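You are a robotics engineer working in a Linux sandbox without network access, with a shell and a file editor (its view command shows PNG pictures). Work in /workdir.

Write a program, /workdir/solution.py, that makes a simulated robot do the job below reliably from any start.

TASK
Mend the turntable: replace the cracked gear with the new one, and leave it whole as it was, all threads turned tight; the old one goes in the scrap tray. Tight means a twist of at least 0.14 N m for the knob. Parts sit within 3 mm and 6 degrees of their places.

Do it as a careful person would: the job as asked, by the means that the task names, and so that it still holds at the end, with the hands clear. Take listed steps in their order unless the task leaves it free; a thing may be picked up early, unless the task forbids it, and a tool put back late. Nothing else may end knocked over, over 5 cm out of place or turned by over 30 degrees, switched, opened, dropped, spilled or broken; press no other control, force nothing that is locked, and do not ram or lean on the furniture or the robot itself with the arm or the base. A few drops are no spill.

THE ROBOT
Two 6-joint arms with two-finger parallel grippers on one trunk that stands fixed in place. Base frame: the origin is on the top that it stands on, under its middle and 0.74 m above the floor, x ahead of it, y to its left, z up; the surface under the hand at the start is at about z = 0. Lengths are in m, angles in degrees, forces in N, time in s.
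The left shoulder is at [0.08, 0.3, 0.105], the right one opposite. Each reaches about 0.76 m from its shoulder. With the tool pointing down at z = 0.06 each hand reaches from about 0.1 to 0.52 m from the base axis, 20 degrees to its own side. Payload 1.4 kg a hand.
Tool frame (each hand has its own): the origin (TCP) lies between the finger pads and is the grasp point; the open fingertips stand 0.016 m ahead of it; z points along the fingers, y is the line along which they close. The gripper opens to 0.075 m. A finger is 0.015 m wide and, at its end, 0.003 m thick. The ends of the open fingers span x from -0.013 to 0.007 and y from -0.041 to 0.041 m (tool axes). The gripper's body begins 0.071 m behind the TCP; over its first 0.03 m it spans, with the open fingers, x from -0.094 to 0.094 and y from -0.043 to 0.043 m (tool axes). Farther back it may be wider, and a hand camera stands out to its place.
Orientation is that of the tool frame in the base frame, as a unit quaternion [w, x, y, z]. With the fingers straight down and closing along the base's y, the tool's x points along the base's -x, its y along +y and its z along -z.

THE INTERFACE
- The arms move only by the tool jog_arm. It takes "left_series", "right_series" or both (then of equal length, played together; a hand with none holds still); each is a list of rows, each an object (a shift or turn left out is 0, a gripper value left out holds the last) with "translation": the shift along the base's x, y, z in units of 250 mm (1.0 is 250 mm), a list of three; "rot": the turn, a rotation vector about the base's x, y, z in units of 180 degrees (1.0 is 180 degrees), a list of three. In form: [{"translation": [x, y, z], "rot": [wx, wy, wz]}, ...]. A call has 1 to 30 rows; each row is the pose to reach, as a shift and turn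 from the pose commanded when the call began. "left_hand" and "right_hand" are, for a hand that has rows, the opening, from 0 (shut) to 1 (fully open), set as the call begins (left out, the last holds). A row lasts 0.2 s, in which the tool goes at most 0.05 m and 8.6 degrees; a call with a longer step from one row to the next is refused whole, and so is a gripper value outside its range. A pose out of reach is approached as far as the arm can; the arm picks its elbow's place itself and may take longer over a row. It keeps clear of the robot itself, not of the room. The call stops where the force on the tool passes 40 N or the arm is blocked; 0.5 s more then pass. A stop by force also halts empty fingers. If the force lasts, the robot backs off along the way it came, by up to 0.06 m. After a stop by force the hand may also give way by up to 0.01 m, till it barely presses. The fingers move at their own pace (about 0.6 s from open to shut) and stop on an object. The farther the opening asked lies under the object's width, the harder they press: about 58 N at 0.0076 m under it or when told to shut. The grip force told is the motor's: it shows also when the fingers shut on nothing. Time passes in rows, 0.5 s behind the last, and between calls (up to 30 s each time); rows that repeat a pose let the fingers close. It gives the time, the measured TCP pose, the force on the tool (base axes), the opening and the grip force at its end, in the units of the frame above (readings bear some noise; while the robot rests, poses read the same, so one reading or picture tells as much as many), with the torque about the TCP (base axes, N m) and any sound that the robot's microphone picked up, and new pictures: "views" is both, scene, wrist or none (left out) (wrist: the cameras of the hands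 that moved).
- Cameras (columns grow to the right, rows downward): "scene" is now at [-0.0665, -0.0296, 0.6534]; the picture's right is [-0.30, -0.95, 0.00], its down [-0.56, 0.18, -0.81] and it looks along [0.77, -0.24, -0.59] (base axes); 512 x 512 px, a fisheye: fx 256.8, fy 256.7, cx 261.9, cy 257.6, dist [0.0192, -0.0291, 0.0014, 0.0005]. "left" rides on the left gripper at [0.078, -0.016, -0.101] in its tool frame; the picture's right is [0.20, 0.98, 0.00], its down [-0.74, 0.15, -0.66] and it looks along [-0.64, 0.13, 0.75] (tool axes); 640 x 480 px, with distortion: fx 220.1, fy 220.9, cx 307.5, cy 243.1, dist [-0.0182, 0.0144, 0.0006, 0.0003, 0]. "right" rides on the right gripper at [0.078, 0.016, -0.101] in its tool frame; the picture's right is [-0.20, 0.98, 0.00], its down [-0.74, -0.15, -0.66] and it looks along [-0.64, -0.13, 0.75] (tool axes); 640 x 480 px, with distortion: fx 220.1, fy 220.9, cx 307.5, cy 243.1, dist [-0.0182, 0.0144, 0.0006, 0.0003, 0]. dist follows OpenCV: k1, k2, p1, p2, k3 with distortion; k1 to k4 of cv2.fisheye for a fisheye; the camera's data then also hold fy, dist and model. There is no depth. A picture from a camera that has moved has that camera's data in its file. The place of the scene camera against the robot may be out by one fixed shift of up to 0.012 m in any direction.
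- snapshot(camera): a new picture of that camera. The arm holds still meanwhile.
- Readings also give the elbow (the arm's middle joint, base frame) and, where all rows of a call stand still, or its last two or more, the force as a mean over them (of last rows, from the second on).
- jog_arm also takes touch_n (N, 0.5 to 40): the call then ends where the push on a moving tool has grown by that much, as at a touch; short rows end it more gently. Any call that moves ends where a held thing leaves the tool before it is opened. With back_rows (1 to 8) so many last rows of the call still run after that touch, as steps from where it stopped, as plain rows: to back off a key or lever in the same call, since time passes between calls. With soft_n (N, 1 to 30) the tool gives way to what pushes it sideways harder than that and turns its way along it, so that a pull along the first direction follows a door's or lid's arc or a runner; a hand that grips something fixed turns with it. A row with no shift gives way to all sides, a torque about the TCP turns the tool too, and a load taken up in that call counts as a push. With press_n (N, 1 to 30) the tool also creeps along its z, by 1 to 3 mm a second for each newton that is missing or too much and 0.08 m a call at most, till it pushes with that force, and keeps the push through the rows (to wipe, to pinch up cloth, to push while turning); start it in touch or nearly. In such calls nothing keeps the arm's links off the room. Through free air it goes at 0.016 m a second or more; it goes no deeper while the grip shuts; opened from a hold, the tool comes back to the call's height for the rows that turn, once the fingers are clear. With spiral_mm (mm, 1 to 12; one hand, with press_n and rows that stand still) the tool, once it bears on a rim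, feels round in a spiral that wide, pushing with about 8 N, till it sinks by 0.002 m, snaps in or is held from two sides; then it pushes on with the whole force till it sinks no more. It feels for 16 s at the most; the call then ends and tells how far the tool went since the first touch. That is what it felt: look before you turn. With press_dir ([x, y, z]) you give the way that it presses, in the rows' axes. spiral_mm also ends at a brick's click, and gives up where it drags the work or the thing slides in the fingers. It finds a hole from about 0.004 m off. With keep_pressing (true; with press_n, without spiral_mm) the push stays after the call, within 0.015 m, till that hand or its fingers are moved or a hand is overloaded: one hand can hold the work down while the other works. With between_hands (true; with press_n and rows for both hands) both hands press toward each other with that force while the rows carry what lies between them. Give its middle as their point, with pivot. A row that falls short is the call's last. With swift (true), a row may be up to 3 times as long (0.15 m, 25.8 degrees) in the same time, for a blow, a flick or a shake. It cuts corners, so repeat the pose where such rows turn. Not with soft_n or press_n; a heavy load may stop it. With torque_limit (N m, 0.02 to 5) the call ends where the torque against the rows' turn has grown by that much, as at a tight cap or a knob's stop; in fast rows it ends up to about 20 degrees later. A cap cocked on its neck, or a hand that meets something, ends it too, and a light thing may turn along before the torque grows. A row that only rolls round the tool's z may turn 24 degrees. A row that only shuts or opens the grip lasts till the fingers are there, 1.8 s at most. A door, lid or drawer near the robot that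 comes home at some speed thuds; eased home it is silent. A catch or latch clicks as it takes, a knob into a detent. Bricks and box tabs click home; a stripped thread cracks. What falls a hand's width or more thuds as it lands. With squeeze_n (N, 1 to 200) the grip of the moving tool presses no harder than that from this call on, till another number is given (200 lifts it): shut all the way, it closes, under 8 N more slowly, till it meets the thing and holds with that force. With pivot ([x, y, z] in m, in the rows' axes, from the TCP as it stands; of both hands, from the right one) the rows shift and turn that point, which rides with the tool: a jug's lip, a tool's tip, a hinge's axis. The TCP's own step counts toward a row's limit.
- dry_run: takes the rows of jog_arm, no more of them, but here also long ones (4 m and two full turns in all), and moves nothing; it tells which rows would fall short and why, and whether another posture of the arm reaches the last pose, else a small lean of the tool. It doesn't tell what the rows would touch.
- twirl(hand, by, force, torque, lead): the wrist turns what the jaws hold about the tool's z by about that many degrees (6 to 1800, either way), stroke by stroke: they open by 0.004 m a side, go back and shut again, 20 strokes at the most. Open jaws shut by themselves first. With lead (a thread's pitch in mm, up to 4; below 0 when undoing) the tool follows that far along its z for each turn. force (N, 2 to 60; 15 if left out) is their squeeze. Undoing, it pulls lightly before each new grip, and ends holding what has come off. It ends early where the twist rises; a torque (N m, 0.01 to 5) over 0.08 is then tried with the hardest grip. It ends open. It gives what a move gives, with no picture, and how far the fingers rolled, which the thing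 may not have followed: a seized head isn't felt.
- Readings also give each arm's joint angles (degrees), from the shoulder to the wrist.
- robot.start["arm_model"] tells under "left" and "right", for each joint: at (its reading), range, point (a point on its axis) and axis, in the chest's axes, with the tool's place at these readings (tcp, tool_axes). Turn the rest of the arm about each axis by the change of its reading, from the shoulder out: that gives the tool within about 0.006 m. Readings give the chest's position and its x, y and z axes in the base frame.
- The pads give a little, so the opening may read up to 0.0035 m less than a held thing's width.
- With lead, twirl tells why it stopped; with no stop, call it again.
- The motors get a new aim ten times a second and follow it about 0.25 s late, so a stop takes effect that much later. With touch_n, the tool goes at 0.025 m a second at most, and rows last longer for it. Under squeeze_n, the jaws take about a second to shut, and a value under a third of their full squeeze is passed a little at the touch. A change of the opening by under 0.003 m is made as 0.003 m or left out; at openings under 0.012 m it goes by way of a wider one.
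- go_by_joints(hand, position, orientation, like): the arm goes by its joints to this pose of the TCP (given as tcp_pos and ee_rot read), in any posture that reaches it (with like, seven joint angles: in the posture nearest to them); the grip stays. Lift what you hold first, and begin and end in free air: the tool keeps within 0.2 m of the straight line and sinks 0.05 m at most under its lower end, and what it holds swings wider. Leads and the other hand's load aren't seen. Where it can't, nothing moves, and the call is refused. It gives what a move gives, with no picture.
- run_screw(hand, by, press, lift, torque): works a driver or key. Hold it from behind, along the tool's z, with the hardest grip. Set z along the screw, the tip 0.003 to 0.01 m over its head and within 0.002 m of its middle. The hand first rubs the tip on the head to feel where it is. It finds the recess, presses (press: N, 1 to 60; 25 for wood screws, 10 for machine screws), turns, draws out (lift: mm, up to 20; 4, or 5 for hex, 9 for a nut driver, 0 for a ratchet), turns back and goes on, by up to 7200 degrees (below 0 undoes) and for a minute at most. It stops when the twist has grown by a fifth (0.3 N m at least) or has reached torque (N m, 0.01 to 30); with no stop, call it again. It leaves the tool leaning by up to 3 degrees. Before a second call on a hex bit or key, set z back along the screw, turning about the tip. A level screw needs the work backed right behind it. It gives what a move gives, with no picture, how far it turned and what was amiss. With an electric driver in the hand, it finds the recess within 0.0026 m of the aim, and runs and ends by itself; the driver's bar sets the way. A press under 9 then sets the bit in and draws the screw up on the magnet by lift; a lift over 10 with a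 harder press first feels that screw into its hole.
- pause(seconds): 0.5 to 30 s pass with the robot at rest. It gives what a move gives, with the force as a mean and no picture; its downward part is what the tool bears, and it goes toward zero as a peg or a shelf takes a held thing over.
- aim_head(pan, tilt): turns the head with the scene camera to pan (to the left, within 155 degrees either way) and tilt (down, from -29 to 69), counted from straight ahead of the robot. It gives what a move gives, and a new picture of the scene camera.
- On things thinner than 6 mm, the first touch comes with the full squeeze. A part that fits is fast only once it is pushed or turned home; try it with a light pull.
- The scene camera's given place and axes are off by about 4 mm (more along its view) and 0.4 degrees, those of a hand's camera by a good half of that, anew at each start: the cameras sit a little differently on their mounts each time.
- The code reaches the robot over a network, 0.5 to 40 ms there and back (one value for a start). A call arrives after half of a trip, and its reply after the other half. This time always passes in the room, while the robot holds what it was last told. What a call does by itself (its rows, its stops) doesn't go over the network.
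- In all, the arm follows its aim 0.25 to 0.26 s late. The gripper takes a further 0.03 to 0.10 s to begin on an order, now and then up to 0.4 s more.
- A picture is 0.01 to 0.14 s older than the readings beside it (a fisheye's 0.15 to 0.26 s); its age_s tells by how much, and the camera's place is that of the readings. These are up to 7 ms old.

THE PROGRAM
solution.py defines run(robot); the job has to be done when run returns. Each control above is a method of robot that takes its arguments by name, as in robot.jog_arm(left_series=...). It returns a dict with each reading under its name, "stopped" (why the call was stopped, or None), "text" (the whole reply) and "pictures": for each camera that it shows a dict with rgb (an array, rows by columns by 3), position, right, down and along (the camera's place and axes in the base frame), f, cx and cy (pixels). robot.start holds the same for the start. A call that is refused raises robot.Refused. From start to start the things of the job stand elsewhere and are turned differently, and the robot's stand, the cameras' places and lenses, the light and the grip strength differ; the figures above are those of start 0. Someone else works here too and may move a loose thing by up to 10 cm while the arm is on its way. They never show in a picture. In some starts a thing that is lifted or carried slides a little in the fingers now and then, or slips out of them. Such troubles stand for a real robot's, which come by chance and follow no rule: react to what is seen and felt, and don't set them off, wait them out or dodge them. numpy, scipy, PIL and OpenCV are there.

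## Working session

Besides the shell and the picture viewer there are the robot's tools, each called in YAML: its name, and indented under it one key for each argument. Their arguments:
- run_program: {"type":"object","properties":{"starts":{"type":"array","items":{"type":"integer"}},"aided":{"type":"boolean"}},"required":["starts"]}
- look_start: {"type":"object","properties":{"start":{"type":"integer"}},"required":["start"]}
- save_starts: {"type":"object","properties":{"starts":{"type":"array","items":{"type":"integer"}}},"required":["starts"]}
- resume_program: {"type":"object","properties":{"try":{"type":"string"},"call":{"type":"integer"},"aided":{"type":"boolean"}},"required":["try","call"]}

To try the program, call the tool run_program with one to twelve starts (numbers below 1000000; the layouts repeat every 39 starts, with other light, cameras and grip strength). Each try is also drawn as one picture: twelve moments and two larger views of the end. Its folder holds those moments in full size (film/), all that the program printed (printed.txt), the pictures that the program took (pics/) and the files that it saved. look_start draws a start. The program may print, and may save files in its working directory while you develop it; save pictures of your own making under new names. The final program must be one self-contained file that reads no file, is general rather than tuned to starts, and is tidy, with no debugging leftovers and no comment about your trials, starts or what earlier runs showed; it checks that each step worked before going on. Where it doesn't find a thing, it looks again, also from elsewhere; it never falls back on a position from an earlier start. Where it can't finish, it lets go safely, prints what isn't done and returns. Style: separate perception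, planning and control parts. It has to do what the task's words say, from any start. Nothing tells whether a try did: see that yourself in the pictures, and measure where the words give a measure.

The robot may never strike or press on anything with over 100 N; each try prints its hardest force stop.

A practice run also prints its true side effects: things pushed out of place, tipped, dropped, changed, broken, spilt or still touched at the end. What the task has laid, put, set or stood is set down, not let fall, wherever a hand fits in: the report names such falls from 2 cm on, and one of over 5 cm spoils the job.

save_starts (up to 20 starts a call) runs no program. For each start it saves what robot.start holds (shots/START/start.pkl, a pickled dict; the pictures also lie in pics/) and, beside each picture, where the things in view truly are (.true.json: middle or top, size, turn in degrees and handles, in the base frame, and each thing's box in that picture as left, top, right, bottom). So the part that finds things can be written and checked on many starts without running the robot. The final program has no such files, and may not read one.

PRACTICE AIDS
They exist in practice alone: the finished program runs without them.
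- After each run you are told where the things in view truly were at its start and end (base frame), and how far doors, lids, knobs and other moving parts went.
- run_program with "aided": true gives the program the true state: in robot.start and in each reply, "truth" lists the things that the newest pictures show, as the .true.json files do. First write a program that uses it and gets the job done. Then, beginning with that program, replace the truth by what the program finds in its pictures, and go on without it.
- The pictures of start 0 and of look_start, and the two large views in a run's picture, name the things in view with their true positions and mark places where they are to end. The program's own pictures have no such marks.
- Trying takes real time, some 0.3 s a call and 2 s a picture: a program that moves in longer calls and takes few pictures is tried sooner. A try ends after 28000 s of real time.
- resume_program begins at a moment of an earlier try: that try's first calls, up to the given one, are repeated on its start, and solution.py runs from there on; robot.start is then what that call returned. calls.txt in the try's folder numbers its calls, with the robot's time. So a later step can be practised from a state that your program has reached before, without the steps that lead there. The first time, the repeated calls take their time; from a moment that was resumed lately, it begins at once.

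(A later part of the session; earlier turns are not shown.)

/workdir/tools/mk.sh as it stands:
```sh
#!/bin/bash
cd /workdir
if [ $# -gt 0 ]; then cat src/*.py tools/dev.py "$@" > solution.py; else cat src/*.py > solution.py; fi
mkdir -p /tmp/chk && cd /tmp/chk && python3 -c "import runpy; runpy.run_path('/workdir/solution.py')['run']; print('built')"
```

```bash
cd /workdir && cat src/50_arm.py src/55_plan.py src/60_control.py
```

```text
# ---------------------------------------------------------------- planning

JOINTS = [0, 1, 3, 4, 5, 6]


class ArmModel:
    """Kinematics of one arm, with the errors of its joint readings and of its camera mount."""

    def __init__(self, start, side):
        model = start["arm_model"][side]
        chest = Pose(start["chest position"], np.array(start["chest axes"]).T)
        self.home = np.array(model["at"])[JOINTS]
        self.limits = np.array(model["range"])[JOINTS]
        self.points = chest.apply(np.array(model["point"])[JOINTS])
        axes = np.array(model["axis"])[JOINTS] @ chest.R.T
        self.axes = axes / np.linalg.norm(axes, axis=1, keepdims=True)
        self.home_tool = chest @ Pose(model["tcp"], Rotation.from_matrix(np.array(model["tool_axes"]).T).as_matrix())
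        self.foot = at_height(self.points[0], 0)
        self.offsets = np.zeros(6)
        self.mount_error = Pose()

    def links(self, joints):
        frames = [Pose()]
        for point, axis, angle in zip(self.points, self.axes, joints - self.home):
            R = turn(axis * angle)
            frames.append(frames[-1] @ Pose(point - R @ point, R))
        return frames

    def limbs(self, joints):
        """Points round each of the arm's straight parts."""
        spine = [self.foot] + [frame.apply(point) for frame, point in zip(self.links(joints), self.points)]
        box = 0.03 * np.mgrid[-1:2:2, -1:2:2, -1:2:2].reshape(3, -1).T
        return [np.r_[a + box, b + box] for a, b in zip(spine, spine[1:])]

    def forward(self, joints):
        return self.links(joints)[-1] @ self.home_tool

    def error(self, joints):
        """The motion that takes a pose of the hand as it is read to where it truly is."""
        return self.links(joints + self.offsets)[-1] @ self.links(joints)[-1].inverse()

    def camera(self, joints, told):
        """Where the hand's camera truly is."""
        return self.error(joints) @ told @ self.mount_error

    def solve(self, tool):
        """Joint readings that truly bring the tool to a pose, and how far they stay inside their ranges."""
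        azimuth = heading(tool.p - self.foot)
        joints = self.home.copy()
        joints[0] += (azimuth - heading(self.home_tool.p - self.foot)) * self.axes[0, 2]
        joints[1:4] = 10, 105, 65
        joints[5] += wrap(tool_yaw(tool) - azimuth) * self.axes[5, 2]
        for _ in range(25):
            frames = self.links(joints + self.offsets)
            now = frames[-1] @ self.home_tool
            miss = np.r_[tool.p - now.p, np.radians(turn_vector(tool.R @ now.R.T))]
            if np.abs(miss).max() < 1e-5:
                return joints, np.minimum(joints - self.limits[:, 0], self.limits[:, 1] - joints).min()
            axes = np.array([frame.R @ axis for frame, axis in zip(frames, self.axes)])
            arms = now.p - np.array([frame.apply(point) for frame, point in zip(frames, self.points)])
            step = np.degrees(np.linalg.lstsq(np.c_[np.cross(axes, arms), axes].T, miss, rcond=1e-4)[0])
            joints += step * min(1.0, 25 / np.abs(step).max())
        return joints, -90.0

    def as_read(self, tool):
        """The pose that is read when the tool truly stands at this one."""
        joints, slack = self.solve(tool)
        return self.forward(joints) if slack > -90 else tool

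    def calibrate(self, sightings, platter):
        """Fit the errors, and the place of the level platter, to its poses as the camera saw them."""
        def apply(x):
            self.offsets = x[:6]
            self.mount_error = Pose(x[6:9] * 1e-3, turn(x[9:12]))
            return level(platter.p + np.r_[x[12:14], 0] * 1e-3, platter.yaw + x[14])

        def misfit(x):
            frame = apply(x)
            rows = [x[:12] / [0.7, 1, 1, 1.5, 3, 3, 3, 3, 3, 0.25, 0.25, 0.25]]
            for joints, told, seen in sightings:
                modelled, measured = self.camera(joints, told), frame @ seen.inverse()
                rows += [(modelled.p - measured.p) / 0.0004, turn_vector(modelled.R @ measured.R.T) / 0.12]
            return np.concatenate(rows)

        return apply(least_squares(misfit, np.zeros(15), loss="soft_l1", f_scale=2.5).x)


def finger_outline(opening):
    """Points on the edges of the fingers, in the tool's frame."""
    rise = np.arange(0, 0.085, 0.006)
    return np.concatenate([np.c_[x, side * (opening / 2 + outer * (0.003 + 0.2 * rise)), FINGERTIP - rise]
                           for x in (np.maximum(-0.013 - 1.2 * rise, -0.094), 0.007 + 0.28 * rise)
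                           for side in (-1, 1) for outer in (0, 1)])


def hand_outline(opening):
    """Points on the underside of the fingers, the gripper's body and its camera, and round the wrist."""
    body = np.mgrid[-0.094:0.03:7j, -0.06:0.06:7j, -0.065:-0.065:1j].reshape(3, -1).T
    camera = np.mgrid[0.03:0.11:5j, -0.05:0.05:5j, -0.08:-0.08:1j].reshape(3, -1).T
    return np.r_[finger_outline(opening), body, camera, cylinder(0.06, -0.17, -0.27)[::3]]


def part_outline(kind):
    return np.concatenate([cylinder(radius, 0) for radius in np.arange(kind.radius, 0, -0.012)])


def grip_pose(kind, lean=0.0):
    """The tool's pose in the frame of a part that it grips, leaning about the fingertips."""
    tips = kind.held - FINGERTIP + 0.01 * abs(np.sin(np.radians(lean)))
    return fingers_down(UP * tips, 0, lean) @ Pose(-UP * FINGERTIP)


def least_roll(yaw, roll):
    """The usual cost of a grasp with this heading, which rolls the hand so far from its middle."""
    return abs(roll) / 45


class Planner:
    """Chooses postures, routes and parking places that keep the hand and its load clear."""
    CRUISE, CEILING, MARGIN = 0.045, 0.16, 0.012
    STEEPEST = 36    # the lean at which the hand still clears the bench
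    POSTURES = [(roll, 0) for roll in range(-105, 106, 15)] + [(0, -15), (0, 15), (0, 30)]
    POSTURES += product((-60, -45, 45, 60), (-15, -25))    # these reach in close to the arm's own foot
    BANDS = [(0.2, 0.3), (0.25, 0.25), (0.2, 0.2), (0.15, 0.15)]

    def __init__(self, model, work):
        self.model, self.work = model, work

    def azimuth(self, point):
        return heading(point - self.model.foot)

    def outward(self, point):
        """The level shift from a point close to the arm's foot to where the hand has room to rise."""
        return direction(self.azimuth(point)) * max(0.1 - gap(point, self.model.foot), 0)

    def chart(self, without, spread):
        return ndimage.maximum_filter(self.work.heights(without), 2 * int(round(spread / self.work.STEP)) + 1)

    def depths(self, chart, tool, outline):
        """How deep each point of an outline lies in what the chart shows."""
        points = tool.apply(outline)
        return self.work.lookup(chart, points) - points[:, 2]

    def floor(self, load):
        """The chart for travel: everything with a margin, and over any loose thing that may have been moved."""
        return np.maximum(self.chart(load, 0.008) + self.MARGIN, self.CRUISE)

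    def rank(self, stances, outline, part):
        """The stances (cost, tool pose) that the arm can reach from above, the one with most room first."""
        near, wide = self.chart(part, 0.004), self.chart(part, 0.02)
        ranked = []
        for cost, tool in stances:
            if min(self.model.solve(tool.shifted(UP * rise))[1] for rise in (0, self.CRUISE)) > 2:
                cost += np.clip(self.depths(near, tool, outline), 0, None).sum() / 0.003
                cost += np.clip(self.depths(wide, tool, outline), 0, None).sum() / 0.1
                ranked.append((cost, tool))
        return [tool for _, tool in sorted(ranked, key=lambda entry: entry[0])]

    def grasps(self, part, outline, roll_cost, aside):
        """Stances round a part, set aside from it away from the arm's foot; the closing fingers draw it after them."""
        if part.toppled:
            return self.rank(self.righting_grasps(part.pose), outline, part)
        stances = []
        for roll, lean in self.POSTURES:
            yaw = self.azimuth(part.pose.p) + roll
            frame = part.pose @ level((0, 0, 0), yaw - part.pose.yaw)
            if part.pose.tilt < 3:
                frame = level(part.pose.p, yaw)
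            tool = frame @ Pose([0, -aside * np.sign(roll), 0]) @ grip_pose(part.kind, lean)
            stances.append((roll_cost(yaw, roll) + abs(lean) / 5, tool))
        return self.rank(stances, outline, part)

    def righting_grasps(self, knob):
        """Stances across the head of a toppled knob, the hand leaning over as far as it can the way the knob has."""
        head, floor = knob.apply(UP * KNOB.face), knob_footing(knob)[2] + 0.004
        for way in [heading(knob.R[:, 2])] if knob.tilt < 150 else self.azimuth(head) + np.arange(0, 360, 30):
            for lean in self.STEEPEST * np.linspace(-1, 1, 8):
                tool = fingers_down(head, way + 180 * (lean > 0), lean) @ Pose(UP * (0.008 - FINGERTIP))
                yield -abs(lean) / 5, tool.shifted(UP * max(0, floor - tool.apply(UP * FINGERTIP)[2]))

    def righting_stances(self, grip, point):
        """Stances that set a toppled knob down as near upright as the hand can lean, lying across the arm's reach."""
        needed = heading([-grip.R[2, 2], -grip.R[0, 2]])
        for roll in range(-105, 106, 15):
            for lean in np.clip(needed, -self.STEEPEST, self.STEEPEST) * np.linspace(0, 1, 4):
                tool = fingers_down(point, self.azimuth(point) + roll, lean)
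                cost = abs(needed - lean) / 5 + abs(abs(roll) - 90) / 45
                yield cost, tool.shifted(point - knob_footing(tool @ grip))

    def set_downs(self, part, grip, outline, point, may_lean):
        """Tool poses that stand a held part on a point; where it may lean, on the edge of its underside."""
        if part.kind is KNOB and grip.tilt < 170:
            return self.rank(self.righting_stances(grip, point), hand_outline(KNOB.width), part)
        rest = grip.inverse()
        rest = level((0, 0, 0), -tool_yaw(rest)) @ rest
        stances = []
        for roll, lean in self.POSTURES:
            if may_lean or not lean:
                edge = part.kind.radius * abs(np.sin(np.radians(lean)))
                frame = level(point + UP * edge, self.azimuth(point) + roll) @ Pose(R=turn([0, -lean, 0]))
                stances.append((abs(roll) / 45 + abs(lean) / 5, frame @ rest))
        return self.rank(stances, outline, part)

    def room(self, heights, top=0.0):
        """The distance of each cell from the nearest thing that is higher than top."""
        return ndimage.distance_transform_edt(heights <= top) * self.work.STEP

    def way_out(self, part):
        """The level shift that draws a part away from the arm's foot, or out from under that of the mast."""
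        foot = self.work.mast_foot
        if foot.outside(part.pose.p) > part.kind.radius or part.pose.p[2] > foot.top:
            return self.outward(part.pose.p)
        shifts = self.work.cells[self.room(self.work.heights(part)) > part.kind.radius] - at_height(part.pose.p, 0)
        return min(shifts, key=np.linalg.norm, default=np.zeros(3))

    def parking(self, part, reserved=()):
        """Bare places for a part at an easy reach, the roomiest and nearest to the turntable first."""
        cells, heights = self.work.cells, self.work.heights(part, reserved)
        room, headroom = self.room(heights) - part.kind.radius, self.room(heights, SPINDLE_TOP)
        reach, way = (np.hypot(*(cells - point).T[:2]).T for point in (self.model.foot, self.work.housing.p))
        merit = 4 * np.minimum(room, 0.025) + np.minimum(room, 0.05) + 2 * np.minimum(headroom, 0.14) - 0.6 * way
        merit -= 3 * np.maximum(np.abs(reach - 0.28) - 0.09, 0)
        usable = (room > 0.008) & (reach > 0.13) & (reach < 0.45) & (cells[..., 0] > self.model.foot[0])
        places = []
        for point in cells[usable][np.argsort(-merit[usable])]:
            if all(gap(point, other) > 0.06 for other in places):
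                places.append(point)
            if len(places) == 8:
                break
        return places

    def over(self, tool, outline, load, least):
        """The pose straight above this one from which the hand can travel."""
        return tool.shifted(UP * max(least, self.depths(self.floor(load), tool, outline).max()))

    def sweep(self, start, goal, band):
        """Poses at height zero that swing round the arm's foot, keeping within a band of reaches on the way."""
        ends, leans = [], []
        for pose in (start, goal):
            azimuth, yaw = self.azimuth(pose.p), tool_yaw(pose)
            ends.append(np.array([gap(pose.p, self.model.foot), azimuth, wrap(yaw - azimuth)]))
            leans.append(Pose(R=turn(-UP * yaw) @ pose.R))
        corners = [ends[0]] + [np.r_[np.clip(end[0], *band), end[1:]] for end in ends] + [ends[1]]
        steps = []
        for a, b in zip(corners, corners[1:]):
            steps += list(np.linspace(a, b, int(np.abs((b - a) / [0.006, 1.2, 3]).max()) + 1, endpoint=False))
        steps.append(ends[1])
        return [level(self.model.foot + direction(azimuth) * reach, azimuth + roll) @ leans[0].towards(leans[1], share)
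                for (reach, azimuth, roll), share in zip(steps, np.linspace(0, 1, len(steps)))]

    def routes(self, start, goal, outline, load):
        """Ways to the goal within the arm's range, as low as the things on them allow; the most direct first."""
        floor, reaches = self.floor(load), np.array([gap(pose.p, self.model.foot) for pose in (start, goal)])
        detours = [band for band in self.BANDS if np.abs(np.clip(reaches, *band) - reaches).max() > 0.02]
        for band in [(0, np.inf)] + detours:
            poses = self.sweep(start, goal, band)
            heights = np.array([self.depths(floor, pose, outline).max() for pose in poses])
            leaving = np.array([gap(pose.p, start.p) < 0.015 and pose.angle(start) < 7 for pose in poses])
            if heights[0] > start.p[2]:
                heights[leaving] = start.p[2]
            heights = np.maximum(heights, min(start.p[2], goal.p[2]))
            heights[0], heights[-1] = start.p[2], max(heights[-1], goal.p[2])
            index = np.arange(len(poses))
            heights = (heights - 0.008 * np.abs(index - index[:, None])).max(1)
            poses = [pose.shifted(UP * z) for pose, z in zip(poses, heights)]
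            poses = poses[:-1:2] + [poses[-1], goal]
            if heights.max() < 0.25 and all(self.model.solve(pose)[1] > 0 for pose in poses[:0:-1]):
                yield poses


# ----------------------------------------------------------------- control

class Setback(Exception):
    """A step went wrong and is worth another try."""


class Hand:
    """Moves one hand by true poses and takes its pictures."""
    FULL_OPENING = 0.075
    BEARING = 6    # N: more than friction alone shows in a slow descent

    def __init__(self, robot, side):
        self.robot, self.side = robot, side
        self.model = ArmModel(robot.start, side)
        self.reply = robot.start
        self.aim = self.read
        self.opening = self.width

    @property
    def joints(self):
        return np.array(self.reply[self.side + "_joint angles"])[JOINTS]

    @property
    def read(self):
        w, x, y, z = self.reply[self.side + "_ee_rot"]
        return Pose(self.reply[self.side + "_tcp_pos"], Rotation.from_quat([x, y, z, w]).as_matrix())

    @property
    def tool(self):
        return self.model.error(self.joints) @ self.read

    @property
    def width(self):
        return self.reply[self.side + "_width"]

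    @property
    def squeeze(self):
        return self.reply[self.side + "_gripper_force"]

    @property
    def lift(self):
        """The upward force on the tool."""
        return self.reply[self.side + "_contact_force"][2]

    @property
    def twist(self):
        """The torque on the tool about the vertical."""
        return self.reply[self.side + "_moment"][2]

    def look(self):
        view = View(self.robot.snapshot(camera=self.side)["pictures"][self.side])
        view.pose = self.model.camera(self.joints, view.told)
        view.hide(self.tool.apply(finger_outline(self.width + 0.012)))
        return view

    def series(self, poses):
        return {self.side + "_series": [{"translation": ((pose.p - self.aim.p) / 0.25).tolist(),
                                         "rot": (turn_vector(pose.R @ self.aim.R.T) / 180).tolist()} for pose in poses]}

    def jog(self, poses, opening=None, **options):
        """Play rows through these poses, given as the arm reads them. Tells whether they ran to their end."""
        if opening is not None:
            self.opening = opening
            options[self.side + "_hand"] = opening / self.FULL_OPENING
        self.reply = self.robot.jog_arm(**self.series(poses), **options)
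        done = not self.reply["stopped"] and not any("out of reach" in key for key in self.reply)
        self.aim = poses[-1] if done else self.read
        return done

    def can_follow(self, path):
        """Whether the arm can take these poses without meeting its limits or the robot itself."""
        poses = [self.model.as_read(pose) for pose in path]
        return not any("fall short" in key for key in self.robot.dry_run(**self.series(poses)))

    def follow(self, path, pace=0.025, turning=7.5, **options):
        """Go through true poses at so many metres and degrees a row, and come to rest."""
        poses = [self.aim] + [self.model.as_read(pose) for pose in path]
        rows = np.r_[0, np.cumsum([max(np.linalg.norm(b.p - a.p) / pace, a.angle(b) / turning, 1e-6)
                                   for a, b in zip(poses, poses[1:])])]
        marks = np.interp(np.linspace(0, rows[-1], int(rows[-1]) + 2)[1:], rows, np.arange(len(poses)))
        poses += poses[-1:]
        poses = [poses[int(mark)].towards(poses[int(mark) + 1], mark % 1) for mark in marks] + poses[-1:]
        return all(self.jog(poses[i:i + 30], **options) for i in range(0, len(poses), 30))

    def glide(self, path, **options):
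        """Follow a path through free air, and learn by how much the arm trails its aim."""
        if not self.follow(path, **options):
            raise Setback("the arm was stopped on its way")
        self.aim = self.aim.towards(self.read, 0.3)

    def nudge(self, shift, rotation=(0, 0, 0), pace=0.004, **options):
        """Go on from the present aim, whatever the arm trails it by."""
        goal = self.aim.shifted(shift).turned(rotation)
        count = int(max(np.linalg.norm(shift) / pace, np.linalg.norm(rotation) / 3)) + 1
        return self.jog([self.aim.towards(goal, (i + 1) / count) for i in range(count)] + [goal], **options)

    def correct(self, goal, **options):
        """Take up what the tool's reading still lacks of a true pose."""
        return self.nudge(goal.p - self.tool.p, turn_vector(goal.R @ self.tool.R.T), **options)

    def ease_off(self):
        """Rise by small steps till the tool bears on nothing; tells whether it did bear on something."""
        bore = self.lift > self.BEARING
        for _ in range(8):
            if self.lift > self.BEARING:
                self.nudge(UP * 0.001)
        return bore

    def settle(self, goal, tolerance=0.001):
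        """Come down on a pose till it is met, each time from above, so that the joints' friction stays on one side."""
        if self.tool.angle(goal) > 5 or gap(self.tool.p, goal.p) > 0.02:
            self.glide([goal.shifted(UP * max(self.tool.p[2] - goal.p[2], 0.009))])
        for gain in (1.0, 0.8, 0.6, 0.6):
            end = self.aim.shifted(gain * (goal.p - self.tool.p)).turned(gain * turn_vector(goal.R @ self.tool.R.T))
            if not self.jog([end.shifted(UP * rise) for rise in (0.009, 0.009, 0.006, 0.003, 0, 0)]):
                raise Setback("the hand was stopped as it came down")
            if self.ease_off():
                goal = Pose(at_height(goal.p, self.tool.p[2] + 0.001), goal.R)
            if gap(self.tool.p, goal.p) < tolerance and abs(self.tool.p[2] - goal.p[2]) < 0.0015:
                break
        self.aim = self.read

    def lower(self, z, force=9):
        """Go straight down to a height or a touch; tells whether it was a touch."""
        return not self.nudge(UP * (z - self.tool.p[2]), touch_n=force)

    def tap(self, rest, depth, twist):
        """Lift a little above an aim at which the load just bears, then press below it, twisting to and fro."""
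        pressing = [rest.shifted(-UP * depth).turned(UP * twist * sense) for sense in (0, 1, 0, -1, 0, 0)]
        self.jog([rest.shifted(UP * rise) for rise in (0.004, 0.004, 0.001, -0.002)] + pressing)

    def set_fingers(self, opening, **options):
        self.jog([self.aim], opening, **options)
```

```bash
cd /workdir && cat src/70_handler.py
```

```text
class Handler:
    """Finds, grips, carries and sets down the parts with one hand."""
    PLAY = 0.016    # how much wider than a part the fingers open

    def __init__(self, robot, side):
        self.robot = robot
        self.hand, self.idle_hand = Hand(robot, side), Hand(robot, "left" if side == "right" else "right")
        self.work = Workplace(self.hand.model.foot)
        self.planner = Planner(self.hand.model, self.work)
        self.scene_shift = np.zeros(3)
        self.load = self.grip = None

    def look(self):
        view = self.hand.look()
        self.work.learn(view)
        return view

    def overlook(self):
        view = View(self.robot.snapshot(camera="scene")["pictures"]["scene"])
        view.pose = view.told.shifted(self.scene_shift)
        for hand in (self.hand, self.idle_hand):
            for limb in hand.model.limbs(hand.joints):
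                view.hide(limb)
        self.work.learn(view)
        return view

    def outline(self):
        if self.load:
            return np.r_[hand_outline(self.hand.width), self.grip.apply(part_outline(self.load.kind))]
        return hand_outline(self.hand.opening)

    def envelope(self):
        """Points of the hand and its load that are to be kept clear in travel."""
        return np.r_[self.outline(), hand_outline(0)]

    def carry(self, path, **options):
        """Glide along a path, and see that the load is still there."""
        try:
            self.hand.glide(path, **options)
        finally:
            self.check_load()

    def travel(self, goal, then=()):
        """Go to a pose by a clear way, if there is one and the arm can then take some more poses; tells whether."""
        for route in self.planner.routes(self.hand.tool, goal, self.envelope(), self.load):
            if self.hand.can_follow(route[::-(len(route) // 12 + 1)][::-1] + list(then)):
                self.carry(route, pace=0.02 if self.load else 0.03)
                return True
        return False

    def go_over(self, stances, least):
        """Travel to above the first stance that the arm can take, and return that stance."""
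        for stance in stances:
            above = self.planner.over(stance.shifted(self.planner.outward(stance.p)), self.envelope(), self.load, least)
            if self.hand.model.solve(above)[1] > 0 and self.travel(above, [stance.shifted(UP * 0.018), stance]):
                return stance
        return None

    def rise(self, least=0.03):
        """Go straight up till hand and load are clear of everything, or as far as the arm can."""
        way_out = self.planner.way_out(self.load) if self.load else self.planner.outward(self.hand.tool.p)
        if way_out.any():
            self.carry([self.hand.tool.shifted(UP * 0.006 + shift) for shift in (0, way_out)], pace=0.008, touch_n=25)
        tool = self.hand.tool
        top = min(self.planner.over(tool, self.envelope(), self.load, least).p[2], self.planner.CEILING)
        path = [tool.shifted(UP * rise) for rise in np.arange(top - tool.p[2], 0.002, -0.005)[::-1]]
        path = [pose for pose in path if self.hand.model.solve(pose)[1] > 0.5]
        if path:
            self.carry(path, **({"pace": 0.008, "touch_n": 25} if self.load else {"pace": 0.02}))

    def lookouts(self):
        """Bring the hand to one place after another, from which the cameras see different parts of the bench."""
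        for azimuth in (0, -35, 35, 70, -70):
            post = fingers_down(at_height(self.work.foot + direction(azimuth) * 0.24, 0.14), azimuth)
            if self.travel(post):
                yield

    def guesses(self, part):
        """Places where a part that isn't where it was last seen may be, one after another.

        The knob bears no pattern to tell it from other red things, so it is sought only near that place.
        """
        last, tried = part.pose.p, []
        for _ in chain([None], self.lookouts()):
            spots = self.work.spots(part, self.overlook()) + self.work.spots(part, self.look())
            for spot in sorted(spots, key=lambda spot: gap(spot.p, last) > 0.15):
                if all(gap(spot.p, p) > 0.02 for p in tried) and (part.kind is not KNOB or gap(spot.p, last) < 0.25):
                    tried.append(spot.p)
                    yield spot

    def measure(self, part, search):
        pose = self.work.locate(part, self.look(), search)
        part.pose = pose or part.pose
        return pose is not None

    def inspect(self, knob):
        """Look for a fallen knob from several sides and see how it has come to lie; tells whether that was seen."""
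        views = []
        for roll in (0, -75, 75, 0, -75):
            point = knob_footing(knob.pose)
            posts = [fingers_down(point + UP * KNOB.held, self.planner.azimuth(point) + roll * share, lean)
                     for share, lean in ((1, 0), (0.6, 0), (1, 15))]
            if len(views) < 3 and self.go_over(posts, 0.04):
                view = self.look()
                pose = self.work.locate(knob, view, 0.12)
                if pose:
                    knob.pose, views = pose, views + [view] if gap(pose.p, point) < 0.02 else []
        if len(views) > 1:
            knob.pose, knob.fallen = find_knob_rest(views, knob.pose.p), False
        return not knob.fallen

    def confirm(self, part, search):
        """Measure a part before it is gripped. For a toppled knob that is hidden from here, its inspection will do."""
        return self.measure(part, search) or part.toppled

    def reach_for(self, part, roll_cost=least_roll):
        """Bring the open fingers round a part, following it if it has been moved."""
        guesses, opening = self.guesses(part), part.kind.width + self.PLAY
        for _ in range(14):
            aside = min(np.linalg.norm(self.planner.outward(part.pose.p)), (Hand.FULL_OPENING - opening) / 2)
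            self.hand.set_fingers(opening + 2 * aside)
            known = part.kind is not KNOB or not part.fallen or self.inspect(part)
            expected = part.pose
            stance = known and self.go_over(self.planner.grasps(part, self.outline(), roll_cost, aside), 0.04)
            if not (stance and self.confirm(part, 0.12)):
                part.pose, part.fallen = next(guesses, None) or expected, True
                if part.pose is expected:
                    break
                continue
            if np.linalg.norm(part.pose.p - expected.p) > 0.01 or abs(part.pose.tilt - expected.tilt) > 3:
                continue
            stance, expected = stance.shifted(part.pose.p - expected.p), part.pose
            self.hand.glide([stance.shifted(UP * 0.015)], pace=0.015)
            if self.confirm(part, 0.015) and np.linalg.norm(part.pose.p - expected.p) < 0.004:
                return self.hand.settle(stance.shifted(part.pose.p - expected.p), 0.0013)
            self.rise()
        raise Setback(f"the {part.name} was not found at rest within reach")

    def holds(self, part):
        return self.hand.squeeze > 10 and -0.005 < self.hand.width - part.kind.width < 0.003

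    def close_on(self, part):
        self.hand.set_fingers(0)
        if not self.holds(part):
            part.fallen = True
            raise Setback(f"the fingers missed the {part.name}")

    def pick(self, part, roll_cost=least_roll):
        """Have a part in the hand, clear of everything."""
        if not self.load:
            self.reach_for(part, roll_cost)
            self.close_on(part)
            self.take(part)
        self.rise()

    def take(self, part):
        """Count a part that the fingers have shut on as the load; they have drawn it into their middle."""
        self.load, self.grip = part, self.hand.tool.inverse() @ part.pose
        self.grip.p[1] = 0

    def check_hold(self, part):
        if not self.holds(part):
            self.load, part.fallen = None, True
            part.pose = level(at_height(part.pose.p, self.work.support(part.pose.p, part)), part.pose.yaw)
            raise Setback(f"the {part.name} slipped out of the fingers")

    def check_load(self):
        if self.load:
            self.load.pose = self.hand.tool @ self.grip
            self.check_hold(self.load)

    def measure_grip(self):
        """See how the load sits in the fingers; returns the view, or None if the load can't be made out."""
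        view, tool = self.look(), self.hand.tool
        pivot = tool @ Pose(UP * 0.01)
        frames = [pivot @ Pose(R=turn([0, pitch, 0])) @ pivot.inverse() @ tool @ self.grip for pitch in (0, -9, 9)]
        pose = self.load.find(view, frames[:1] if self.load.kind is KNOB else frames, 0.015)
        if pose:
            self.load.pose, self.grip = pose, tool.inverse() @ pose
        return view if pose else None

    def release(self):
        part = self.load
        part.pose, self.load = self.hand.tool @ self.grip, None
        part.fallen = self.grip.tilt < 170
        self.hand.set_fingers(part.kind.width + self.PLAY)
        self.rise(0.04)

    def set_down(self, stance):
        """Lower the load till it is felt to stand, and let it go."""
        self.carry([stance.shifted(UP * 0.022)], pace=0.012)
        self.hand.correct(stance.shifted(UP * 0.018))
        touched = any(self.hand.lower(stance.p[2] - 0.016) and self.hand.tool.p[2] < stance.p[2] + 0.008
                      for _ in range(2))
        self.check_load()
        if not touched:
            self.work.forget(self.load.pose.p, self.load.kind.radius)
            raise Setback(f"the {self.load.name} didn't come to stand where it should")
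        self.release()

    def park(self, reserved=()):
        """Set the load down on a bare part of the bench."""
        part = self.load
        self.measure_grip()
        self.overlook()
        for point in self.planner.parking(part, reserved):
            stance = self.go_over(self.planner.set_downs(part, self.grip, self.outline(), point, False), 0.03)
            if stance:
                before = self.grip
                self.measure_grip()
                self.set_down(stance @ before @ self.grip.inverse() if self.grip.angle(before) > 7 else stance)
                self.measure(part, 0.03)
                return
        raise Setback(f"there is no room to set the {part.name} down")

    def recover(self):
        """After a setback, open fingers that hold nothing and get clear."""
        with suppress(Setback):
            self.check_load()
        if not self.load:
            self.hand.set_fingers(min(max(self.hand.width + self.PLAY, 0.045), Hand.FULL_OPENING))
        self.rise(0.01)
```

```bash
cd /workdir && cat src/80_task.py
```

```text
# -------------------------------------------------------------------- task

def find_turntable(robot):
    """Rough pose of the platter on the turntable, looking round for it if need be."""
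    for pan in (None, 0, -45, 45, -90, 90):
        reply = robot.start if pan is None else robot.aim_head(pan=pan, tilt=55)
        view = View(reply["pictures"]["scene"])
        score, platter = spot_platter(view, Pose([0.3, 0, PLATTER.seat]), 0.6)
        if score > 0.45 and spot_discs(view, Pose(at_height(platter.p, KNOB.seat)), 0.02, KNOB, "red", 0.4):
            return platter
    return None


class Repair(Handler):
    """The steps of the job. Each can be begun again from whatever state a setback has left."""
    STROKE = 90    # the hand rolls this far to either side as it works the knob
    TIGHT = 0.4    # N m: the 0.14 that is asked, the friction in the reading and a margin

    def __init__(self, robot, platter):
        super().__init__(robot, "left" if platter.p[1] > 0 else "right")
        self.work.platter.pose = platter
        self.seats = {}
        self.strokes = self.thread = 0    # the strokes from the knob to its seat, and those of the whole thread

    @property
    def spindle(self):
        return self.work.housing.p

    @property
    def facing(self):
        return self.planner.azimuth(self.work.platter.pose.p if self.work.housing is None else self.spindle)

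    def seated(self, part):
        pose, seat = part.pose, self.seats[part.kind]
        askew = part.kind is PLATTER and abs(wrap(pose.yaw - seat.yaw)) > 4
        return gap(pose.p, seat.p) < 0.005 and abs(pose.p[2] - seat.p[2]) < 0.007 and pose.tilt < 4 and not askew

    def calibrate(self):
        """Learn the errors of the arm's readings from views of the platter's markers; returns all the views taken."""
        hand, platter, facing = self.hand, self.work.platter, self.facing
        reach = min(0.28, gap(platter.pose.p, self.work.foot))
        azimuth = self.planner.azimuth(hand.tool.p)
        sightings, views = [], [(hand.joints, hand.look())]
        hand.glide([fingers_down(at_height(self.work.foot + direction(azimuth) * reach, 0.155), azimuth)])
        views.append((hand.joints, hand.look()))
        for out, z, roll, lean in ((0, 0.15, 0, 0), (0, 0.15, 70, 0), (0.02, 0.2, 0, 15), (0, 0.15, -70, 0),
                                   (0, 0.138, 0, 0)):
            point = at_height(platter.pose.p + direction(facing) * out, z)
            hand.follow([fingers_down(point, facing + roll, lean)])
            hand.nudge(np.zeros(3))
            view = hand.look()
            views.append((hand.joints, view))
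            seen = platter.find(view, [platter.pose], 0.06)
            if seen:
                sightings.append((hand.joints, view.told, view.pose.inverse() @ seen))
                platter.pose = hand.model.calibrate(sightings, level(at_height(seen.p, PLATTER.seat), seen.yaw))
        if len(sightings) < 4:
            raise Setback("the platter's markers could not be made out")
        for joints, view in views:
            view.pose = hand.model.camera(joints, view.told)
            self.work.learn(view)
        return [view for _, view in views]

    def spot_new_gear(self, views):
        """Its pose by its teeth where a hand's view shows them, or else by its size and colour."""
        gear = self.work.new_gear
        poses = (spot if view.fisheye else gear.find(view, [spot], 0.02)
                 for view in views for spot in self.work.spots(gear, view))
        return next(filter(None, poses), None)

    def survey(self):
        work = self.work
        aim = (work.platter.pose.p + work.foot + [0.2, 0, 0]) / 2
        self.robot.aim_head(pan=heading(aim), tilt=60)
        first = self.overlook()
        score, rough = spot_platter(first, work.platter.pose, 0.04)
        views = self.calibrate()
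        platter = work.platter.pose
        if score > 0.4:
            first.pose = first.pose.shifted(platter.p - rough.p)
            self.scene_shift = first.pose.p - first.told.p
        work.housing = level(at_height(platter.p, 0), housing_yaw(views, platter.p))
        work.knob.pose = level(at_height(platter.p, KNOB.seat))
        self.seats = {PLATTER: platter, KNOB: work.knob.pose}
        for views in chain([views], ([self.look()] for _ in self.lookouts())):
            scene = self.overlook()
            work.tray = work.tray or find_tray(scene, work.foot, 0.55) or find_tray(first, work.foot, 0.55)
            work.new_gear.pose = work.new_gear.pose or self.spot_new_gear(views + [scene, first])
            if work.tray and work.new_gear.pose:
                return
        raise Setback("the scrap tray or the new gear is nowhere to be seen")

    def roll_to(self, roll, knob, rest=grip_pose(KNOB), turning=20, **options):
        """Roll the hand about the knob, whose underside is to be at this point; rest is the tool's pose on it."""
        start = wrap(tool_yaw(self.hand.tool) - self.facing)
        path = [level(knob, self.facing + angle - tool_yaw(rest)) @ rest
                for angle in np.linspace(start, roll, int(abs(roll - start) / 15) + 2)[1:]]
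        return self.hand.follow(path, turning=turning, swift=turning > 8, **options)

    def swing_back(self, roll):
        """Let go of the knob, roll back and grip it anew."""
        knob = self.work.knob
        self.hand.set_fingers(KNOB.width + self.PLAY)
        if not self.roll_to(roll, knob.pose.p):
            raise Setback("the hand was stopped as it swung back")
        self.hand.aim = self.hand.aim.towards(self.hand.read, 0.3)
        self.close_on(knob)

    def on_thread(self, strokes):
        """Note that the knob lies so many strokes from its seat; returns where its underside then is."""
        self.strokes = strokes
        self.work.knob.pose = self.seats[KNOB].shifted(UP * max(strokes, 0) * THREAD_PITCH / 2)
        return self.work.knob.pose.p

    def comes_up(self):
        """Pull lightly on what the fingers hold till it rises or pulls back; if it is fast, go back down."""
        hand = self.hand
        rest, z = hand.aim, hand.tool.p[2]
        for pull in (0.005, 0.003, 0.003, 0.003):
            hand.nudge(UP * pull, pace=0.006)
            if hand.tool.p[2] - z > 0.0035:
                return True
            if hand.lift < -8 and hand.tool.p[2] - z < 0.3 * (hand.aim.p - rest.p)[2]:
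                break
        hand.jog([rest, rest])
        return False

    def knob_is_fast(self):
        """Feel whether the knob in the fingers is on its thread; if it isn't, it becomes the load."""
        knob = self.work.knob
        if gap(knob.pose.p, self.spindle) < 0.008:
            free = self.comes_up()
            self.check_hold(knob)
            if not free:
                return True
            knob.pose = self.hand.tool @ grip_pose(KNOB).inverse()
        self.take(knob)
        return False

    def grip_knob(self, start):
        """Grip the knob wherever it is, on the spindle at the start of a stroke; tells whether it is fast."""
        knob = self.work.knob
        if self.load:
            return False
        on_spindle = gap(knob.pose.p, self.spindle) < 0.008
        self.reach_for(knob, (lambda yaw, roll: abs(roll - start) / 5) if on_spindle else least_roll)
        self.close_on(knob)
        return self.knob_is_fast()

    def unscrew(self):
        fast = self.grip_knob(-self.STROKE)
        while fast:
            if self.strokes > 40:
                raise Setback("the knob doesn't come off")
            self.roll_to(self.STROKE, self.on_thread(self.strokes + 1))
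            self.thread = self.strokes
            self.check_hold(self.work.knob)
            fast = self.knob_is_fast()
            if fast:
                self.swing_back(-self.STROKE)

    def park_knob(self):
        self.unscrew()    # it may have dropped back on to its thread
        self.rise()
        self.park([Solid(Pose(point), (PLATTER.radius,), PLATTER.height)
                   for point in self.planner.parking(self.work.platter)[:1]])

    def park_platter(self):
        self.pick(self.work.platter)
        self.park()

    def grip_old_gear(self):
        """Grip the cracked gear, noting how its teeth lie for the new one to mesh as they do."""
        gear = self.work.old_gear
        gear.pose = level(at_height(self.spindle, GEAR.seat))
        self.reach_for(gear)
        self.seats[GEAR] = level(at_height(self.spindle, GEAR.seat), gear.pose.yaw)
        self.close_on(gear)
        self.take(gear)

    def scrap_gear(self):
        work, gear = self.work, self.work.old_gear
        self.pick(gear)
        self.measure_grip()
        work.tray = find_tray(self.overlook(), work.tray.p, 0.15) or work.tray
        for _ in range(6):
            floor = work.tray.p + UP * TRAY_FLOOR
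            stance = self.go_over(self.planner.set_downs(gear, self.grip, self.outline(), floor, True), 0.03)
            hidden = gear.pose.apply(cylinder(GEAR.radius + 0.002, 0, GEAR.height))
            tray = find_tray(self.look(), floor, 0.12, hidden) or find_tray(self.overlook(), work.foot, 0.55)
            work.tray = tray or work.tray
            if stance and tray and gap(tray.p, floor) < 0.008:
                break
        else:
            raise Setback("the scrap tray was not found at rest within reach")
        self.set_down(stance)
        self.measure(gear, 0.03)
        if Solid(work.tray, TRAY[:2], 0).outside(gear.pose.p) > -0.015 or gear.pose.p[2] > TRAY[2] / 2:
            raise Setback("the cracked gear doesn't lie in the tray")

    def seat_roll(self, part, yaw):
        """The hand's roll at the spindle for a part that it grips with this heading in the part's frame."""
        if part.kind is KNOB:
            return self.STROKE
        return wrap(self.seats[part.kind].yaw + yaw - self.facing, TOOTH_PITCH if part.kind is GEAR else 360)

    def seat_stance(self, part):
        """The tool's pose that has the load on its seat, level and turned as it is to be."""
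        rest = self.grip.inverse()
        yaw = tool_yaw(rest)
        return level(self.seats[part.kind].p, self.facing + self.seat_roll(part, yaw) - yaw) @ rest

    def hover(self, part):
        """Bring a part over the spindle; returns the tool's pose on the seat. An awkward grip is changed first."""
        def roll_cost(yaw, roll):
            return abs(self.seat_roll(part, yaw - part.pose.yaw) / 30 if part.kind is PLATTER else roll / 45)

        for _ in range(5):
            self.pick(part, roll_cost)
            stance = self.seat_stance(part)
            above = stance.shifted(UP * (SPINDLE_TOP + 0.018 - self.seats[part.kind].p[2]))
            upright = Pose(R=stance.R @ FINGERS_DOWN).tilt < 10
            if upright and self.travel(above, [stance]):
                self.measure_grip()
                return self.seat_stance(part)
            self.park()
        raise Setback(f"there is no way to bring the {part.name} to the spindle")

    def ring(self, radius, count):
        return list(direction(self.facing + np.arange(count) * 360 / count) * radius)

    def tries(self, part, stance):
        """Hold the load just over the stud, and then at places ever farther round it."""
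        above = stance.shifted(UP * (SPINDLE_TOP + 0.003 - self.seats[part.kind].p[2]))
        for offset in self.ring(0, 2) + self.ring(0.002, 5) + self.ring(0.004, 9):
            self.hand.settle(above.shifted(offset), 0.0008)
            self.check_load()
            yield offset

    def coax(self):
        """Work the load past an edge that it has caught on."""
        hand = self.hand
        rest, z = hand.aim, hand.tool.p[2]
        for offset in self.ring(0, 1) + self.ring(0.002, 3) + self.ring(0.003, 4):
            hand.tap(rest.shifted(offset), 0.006, TOOTH_PITCH / 2)
            self.check_load()
            if hand.tool.p[2] < z - 0.003:
                break
        hand.nudge(hand.read.p - hand.aim.p)

    def fit(self, part):
        """Slide a part down the spindle to its seat."""
        hand, stance = self.hand, self.hover(part)
        on_stud = stance.p[2] + SPINDLE_TOP - self.seats[part.kind].p[2] - 0.004
        home = stance.p[2] + 0.006
        for _ in self.tries(part, stance):
            hand.lower(stance.p[2] - 0.005, 12)
            if hand.tool.p[2] < on_stud:
                break
        for _ in range(3):
            self.check_load()
            if home < hand.tool.p[2] < on_stud:
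                self.coax()
                hand.lower(stance.p[2] - 0.005, 14)
        if hand.tool.p[2] > home:
            raise Setback(f"the {part.name} didn't go down the spindle")
        self.release()
        if not (self.measure(part, 0.01) and self.seated(part)):
            raise Setback(f"the {part.name} doesn't sit in its place")

    def start_thread(self):
        """Give the knob a first stroke on the stud, and let it go only once it is felt to be fast."""
        hand, knob = self.hand, self.work.knob
        stance = self.hover(knob)
        for offset in self.tries(knob, stance):
            hand.lower(stance.p[2], 8)
            touch = at_height(self.spindle + offset, (hand.tool @ self.grip).p[2])
            self.roll_to(-self.STROKE, touch - UP * 0.0015, self.grip.inverse())
            self.check_load()
            free = self.comes_up()
            self.check_load()
            if not free:
                self.load = None
                self.on_thread(self.thread - 1)
                return
            hand.nudge(UP * 0.004)
            self.roll_to(self.STROKE, touch + UP * 0.01, self.grip.inverse())
        raise Setback("the knob doesn't take its thread")

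    def twist_home(self):
        """Turn on by small steps; tells whether the twist rose to that of a tight knob."""
        for _ in range(10):
            self.hand.nudge(np.zeros(3), -UP * 2)
            if self.hand.twist > self.TIGHT:
                return True
        return False

    def screw_on(self):
        knob = self.work.knob
        if not self.grip_knob(self.STROKE):
            self.start_thread()
        for _ in range(self.thread + 8):
            self.swing_back(self.STROKE)
            near = self.strokes <= 4
            stopped = not self.roll_to(-self.STROKE, self.on_thread(self.strokes - 1), turning=8 if near else 20,
                                       torque_limit=0.2 if near else 0.3)
            self.check_hold(knob)
            if stopped and self.twist_home():
                self.on_thread(0)
                self.hand.set_fingers(KNOB.width + self.PLAY)
                return self.rise(0.04)
        raise Setback("the knob doesn't get tight")

    def check(self):
        """See that the platter is in its place and the knob right down on it."""
        work, view = self.work, self.look()
        platter = work.platter.find(view, [self.seats[PLATTER]], 0.01)
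        if platter is None:
            raise Setback("the platter's markers could not be made out")
        work.platter.pose, seat = platter, level(platter.p + UP * (KNOB.seat - PLATTER.seat))
        knob = work.knob.find(view, [seat], 0.01)
        if not (self.seated(work.platter) and knob and gap(knob.p, seat.p) < 0.0025):
            raise Setback("the platter or the knob doesn't sit in its place")

    def steps(self):
        return [("survey the bench", self.survey),
                ("unscrew the knob", self.unscrew),
                ("put the knob aside", self.park_knob),
                ("put the platter aside", self.park_platter),
                ("grip the cracked gear", self.grip_old_gear),
                ("put the cracked gear in the scrap tray", self.scrap_gear),
                ("fit the new gear", lambda: self.fit(self.work.new_gear)),
                ("fit the platter", lambda: self.fit(self.work.platter)),
                ("screw the knob on tight", self.screw_on),
                ("check the turntable", self.check)]

    def attempt(self, name, step):
        """Try a step several times; tells whether it came off."""
        for _ in range(6):
            try:
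                step()
                return True
            except (Setback, self.robot.Refused) as setback:
                print(f"Trouble at '{name}': {setback}.")
            with suppress(Setback, self.robot.Refused):
                self.recover()
        return False

    def withdraw(self):
        """Put down whatever is still held, and take the hand away from the work."""
        if self.load:
            self.attempt("put down what is held", lambda: self.load and self.park())
        with suppress(Setback, self.robot.Refused):
            self.rise()
            next(self.lookouts(), None)


def run(robot):
    platter = find_turntable(robot)
    if platter is None:
        print("Nothing is done: the turntable is nowhere to be seen.")
        return
    repair = Repair(robot, platter)
    steps = repair.steps()
    while steps and repair.attempt(*steps[0]):
        del steps[0]
    repair.withdraw()
    print("Not done: " + ", ".join(name for name, _ in steps) + "." if steps else "The turntable is mended.")
```

```bash
cd /workdir && python3 tools/lint.py; tools/mk.sh && cp solution.py bak/final_b.py && wc -l solution.py && grep -n "truth\|open(" solution.py; cat tools/rep.sh; cat tools/near.py | head -60
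```

```text
undefined set() set()
unused [] []
long [] lines 1601
built
1601 solution.py
#!/bin/bash
# short report of a batch: tools/rep.sh 024
cd /workdir/runs
for d in $(ls -d $1_* | sort -V); do echo "== $d: $(tail -1 $d/printed.txt | cut -c1-100) | taps $(grep -c 'series=10 \[' $d/dev.txt) dry $(grep -c dry_run $d/dev.txt) touch8 $(grep -c 'touch_n=8' $d/dev.txt) $(grep -oE '(sound|heard|left the tool)[^;]{0,30}' $d/dev.txt | sort | uniq -c | tr '\n' ' ')"; grep -E 'SETBACK' $d/dev.txt | cut -c1-120 | uniq -f3 -c | head -8; done
import glob,re,sys,numpy as np
for d in sorted(glob.glob(f'/workdir/runs/{sys.argv[1]}_*')):
    step=None; c={}; moved=[]; last={}; fmax=0
    for l in open(d+'/dev.txt'):
        if l.startswith('>> STEP'): step=l.split()[2:]; step=(step[0]+' '+step[-3]) 
        k=None
        if re.search(r'touch_n=(12|8) ',l): k='low'
        if re.search(r'touch_n=14 ',l): k='coax'
        if re.match(r'> (measure|grip) .* False',l): k='unseen'
        if 'out of reach' in l and 'dry_run' not in l: k='short'
        if re.search(r'touch_n=9 ',l): k='down'
        if k: c[step,k]=c.get((step,k),0)+1
        m=re.search(r' F \[(.*?)\]',l)
        if m: fmax=max(fmax,np.linalg.norm([float(x) for x in m.group(1).split(',')]))
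        m=re.match(r'> (measure|grip) (.*?) (True|False) .*\(\[(.*?)\]',l)
        if m:
            p=np.array([float(x) for x in m.group(4).split(',')])
            if m.group(1)=='measure' and m.group(2) in last and last[m.group(2)][2]<0.02 and p[2]<0.02 and np.linalg.norm(p-last[m.group(2)])>0.01: moved.append(m.group(2))
            last[m.group(2)]=p
    odd=[f'{s}:{k}={n}' for (s,k),n in c.items() if n>{'low':2,'down':1}.get(k,0)]
    print(d[14:],'Fmax %.0f'%fmax,*odd,*['moved '+m for m in moved],*[l.strip()[11:70] for l in open(d+'/dev.txt') if 'SETBACK' in l][:3])
```

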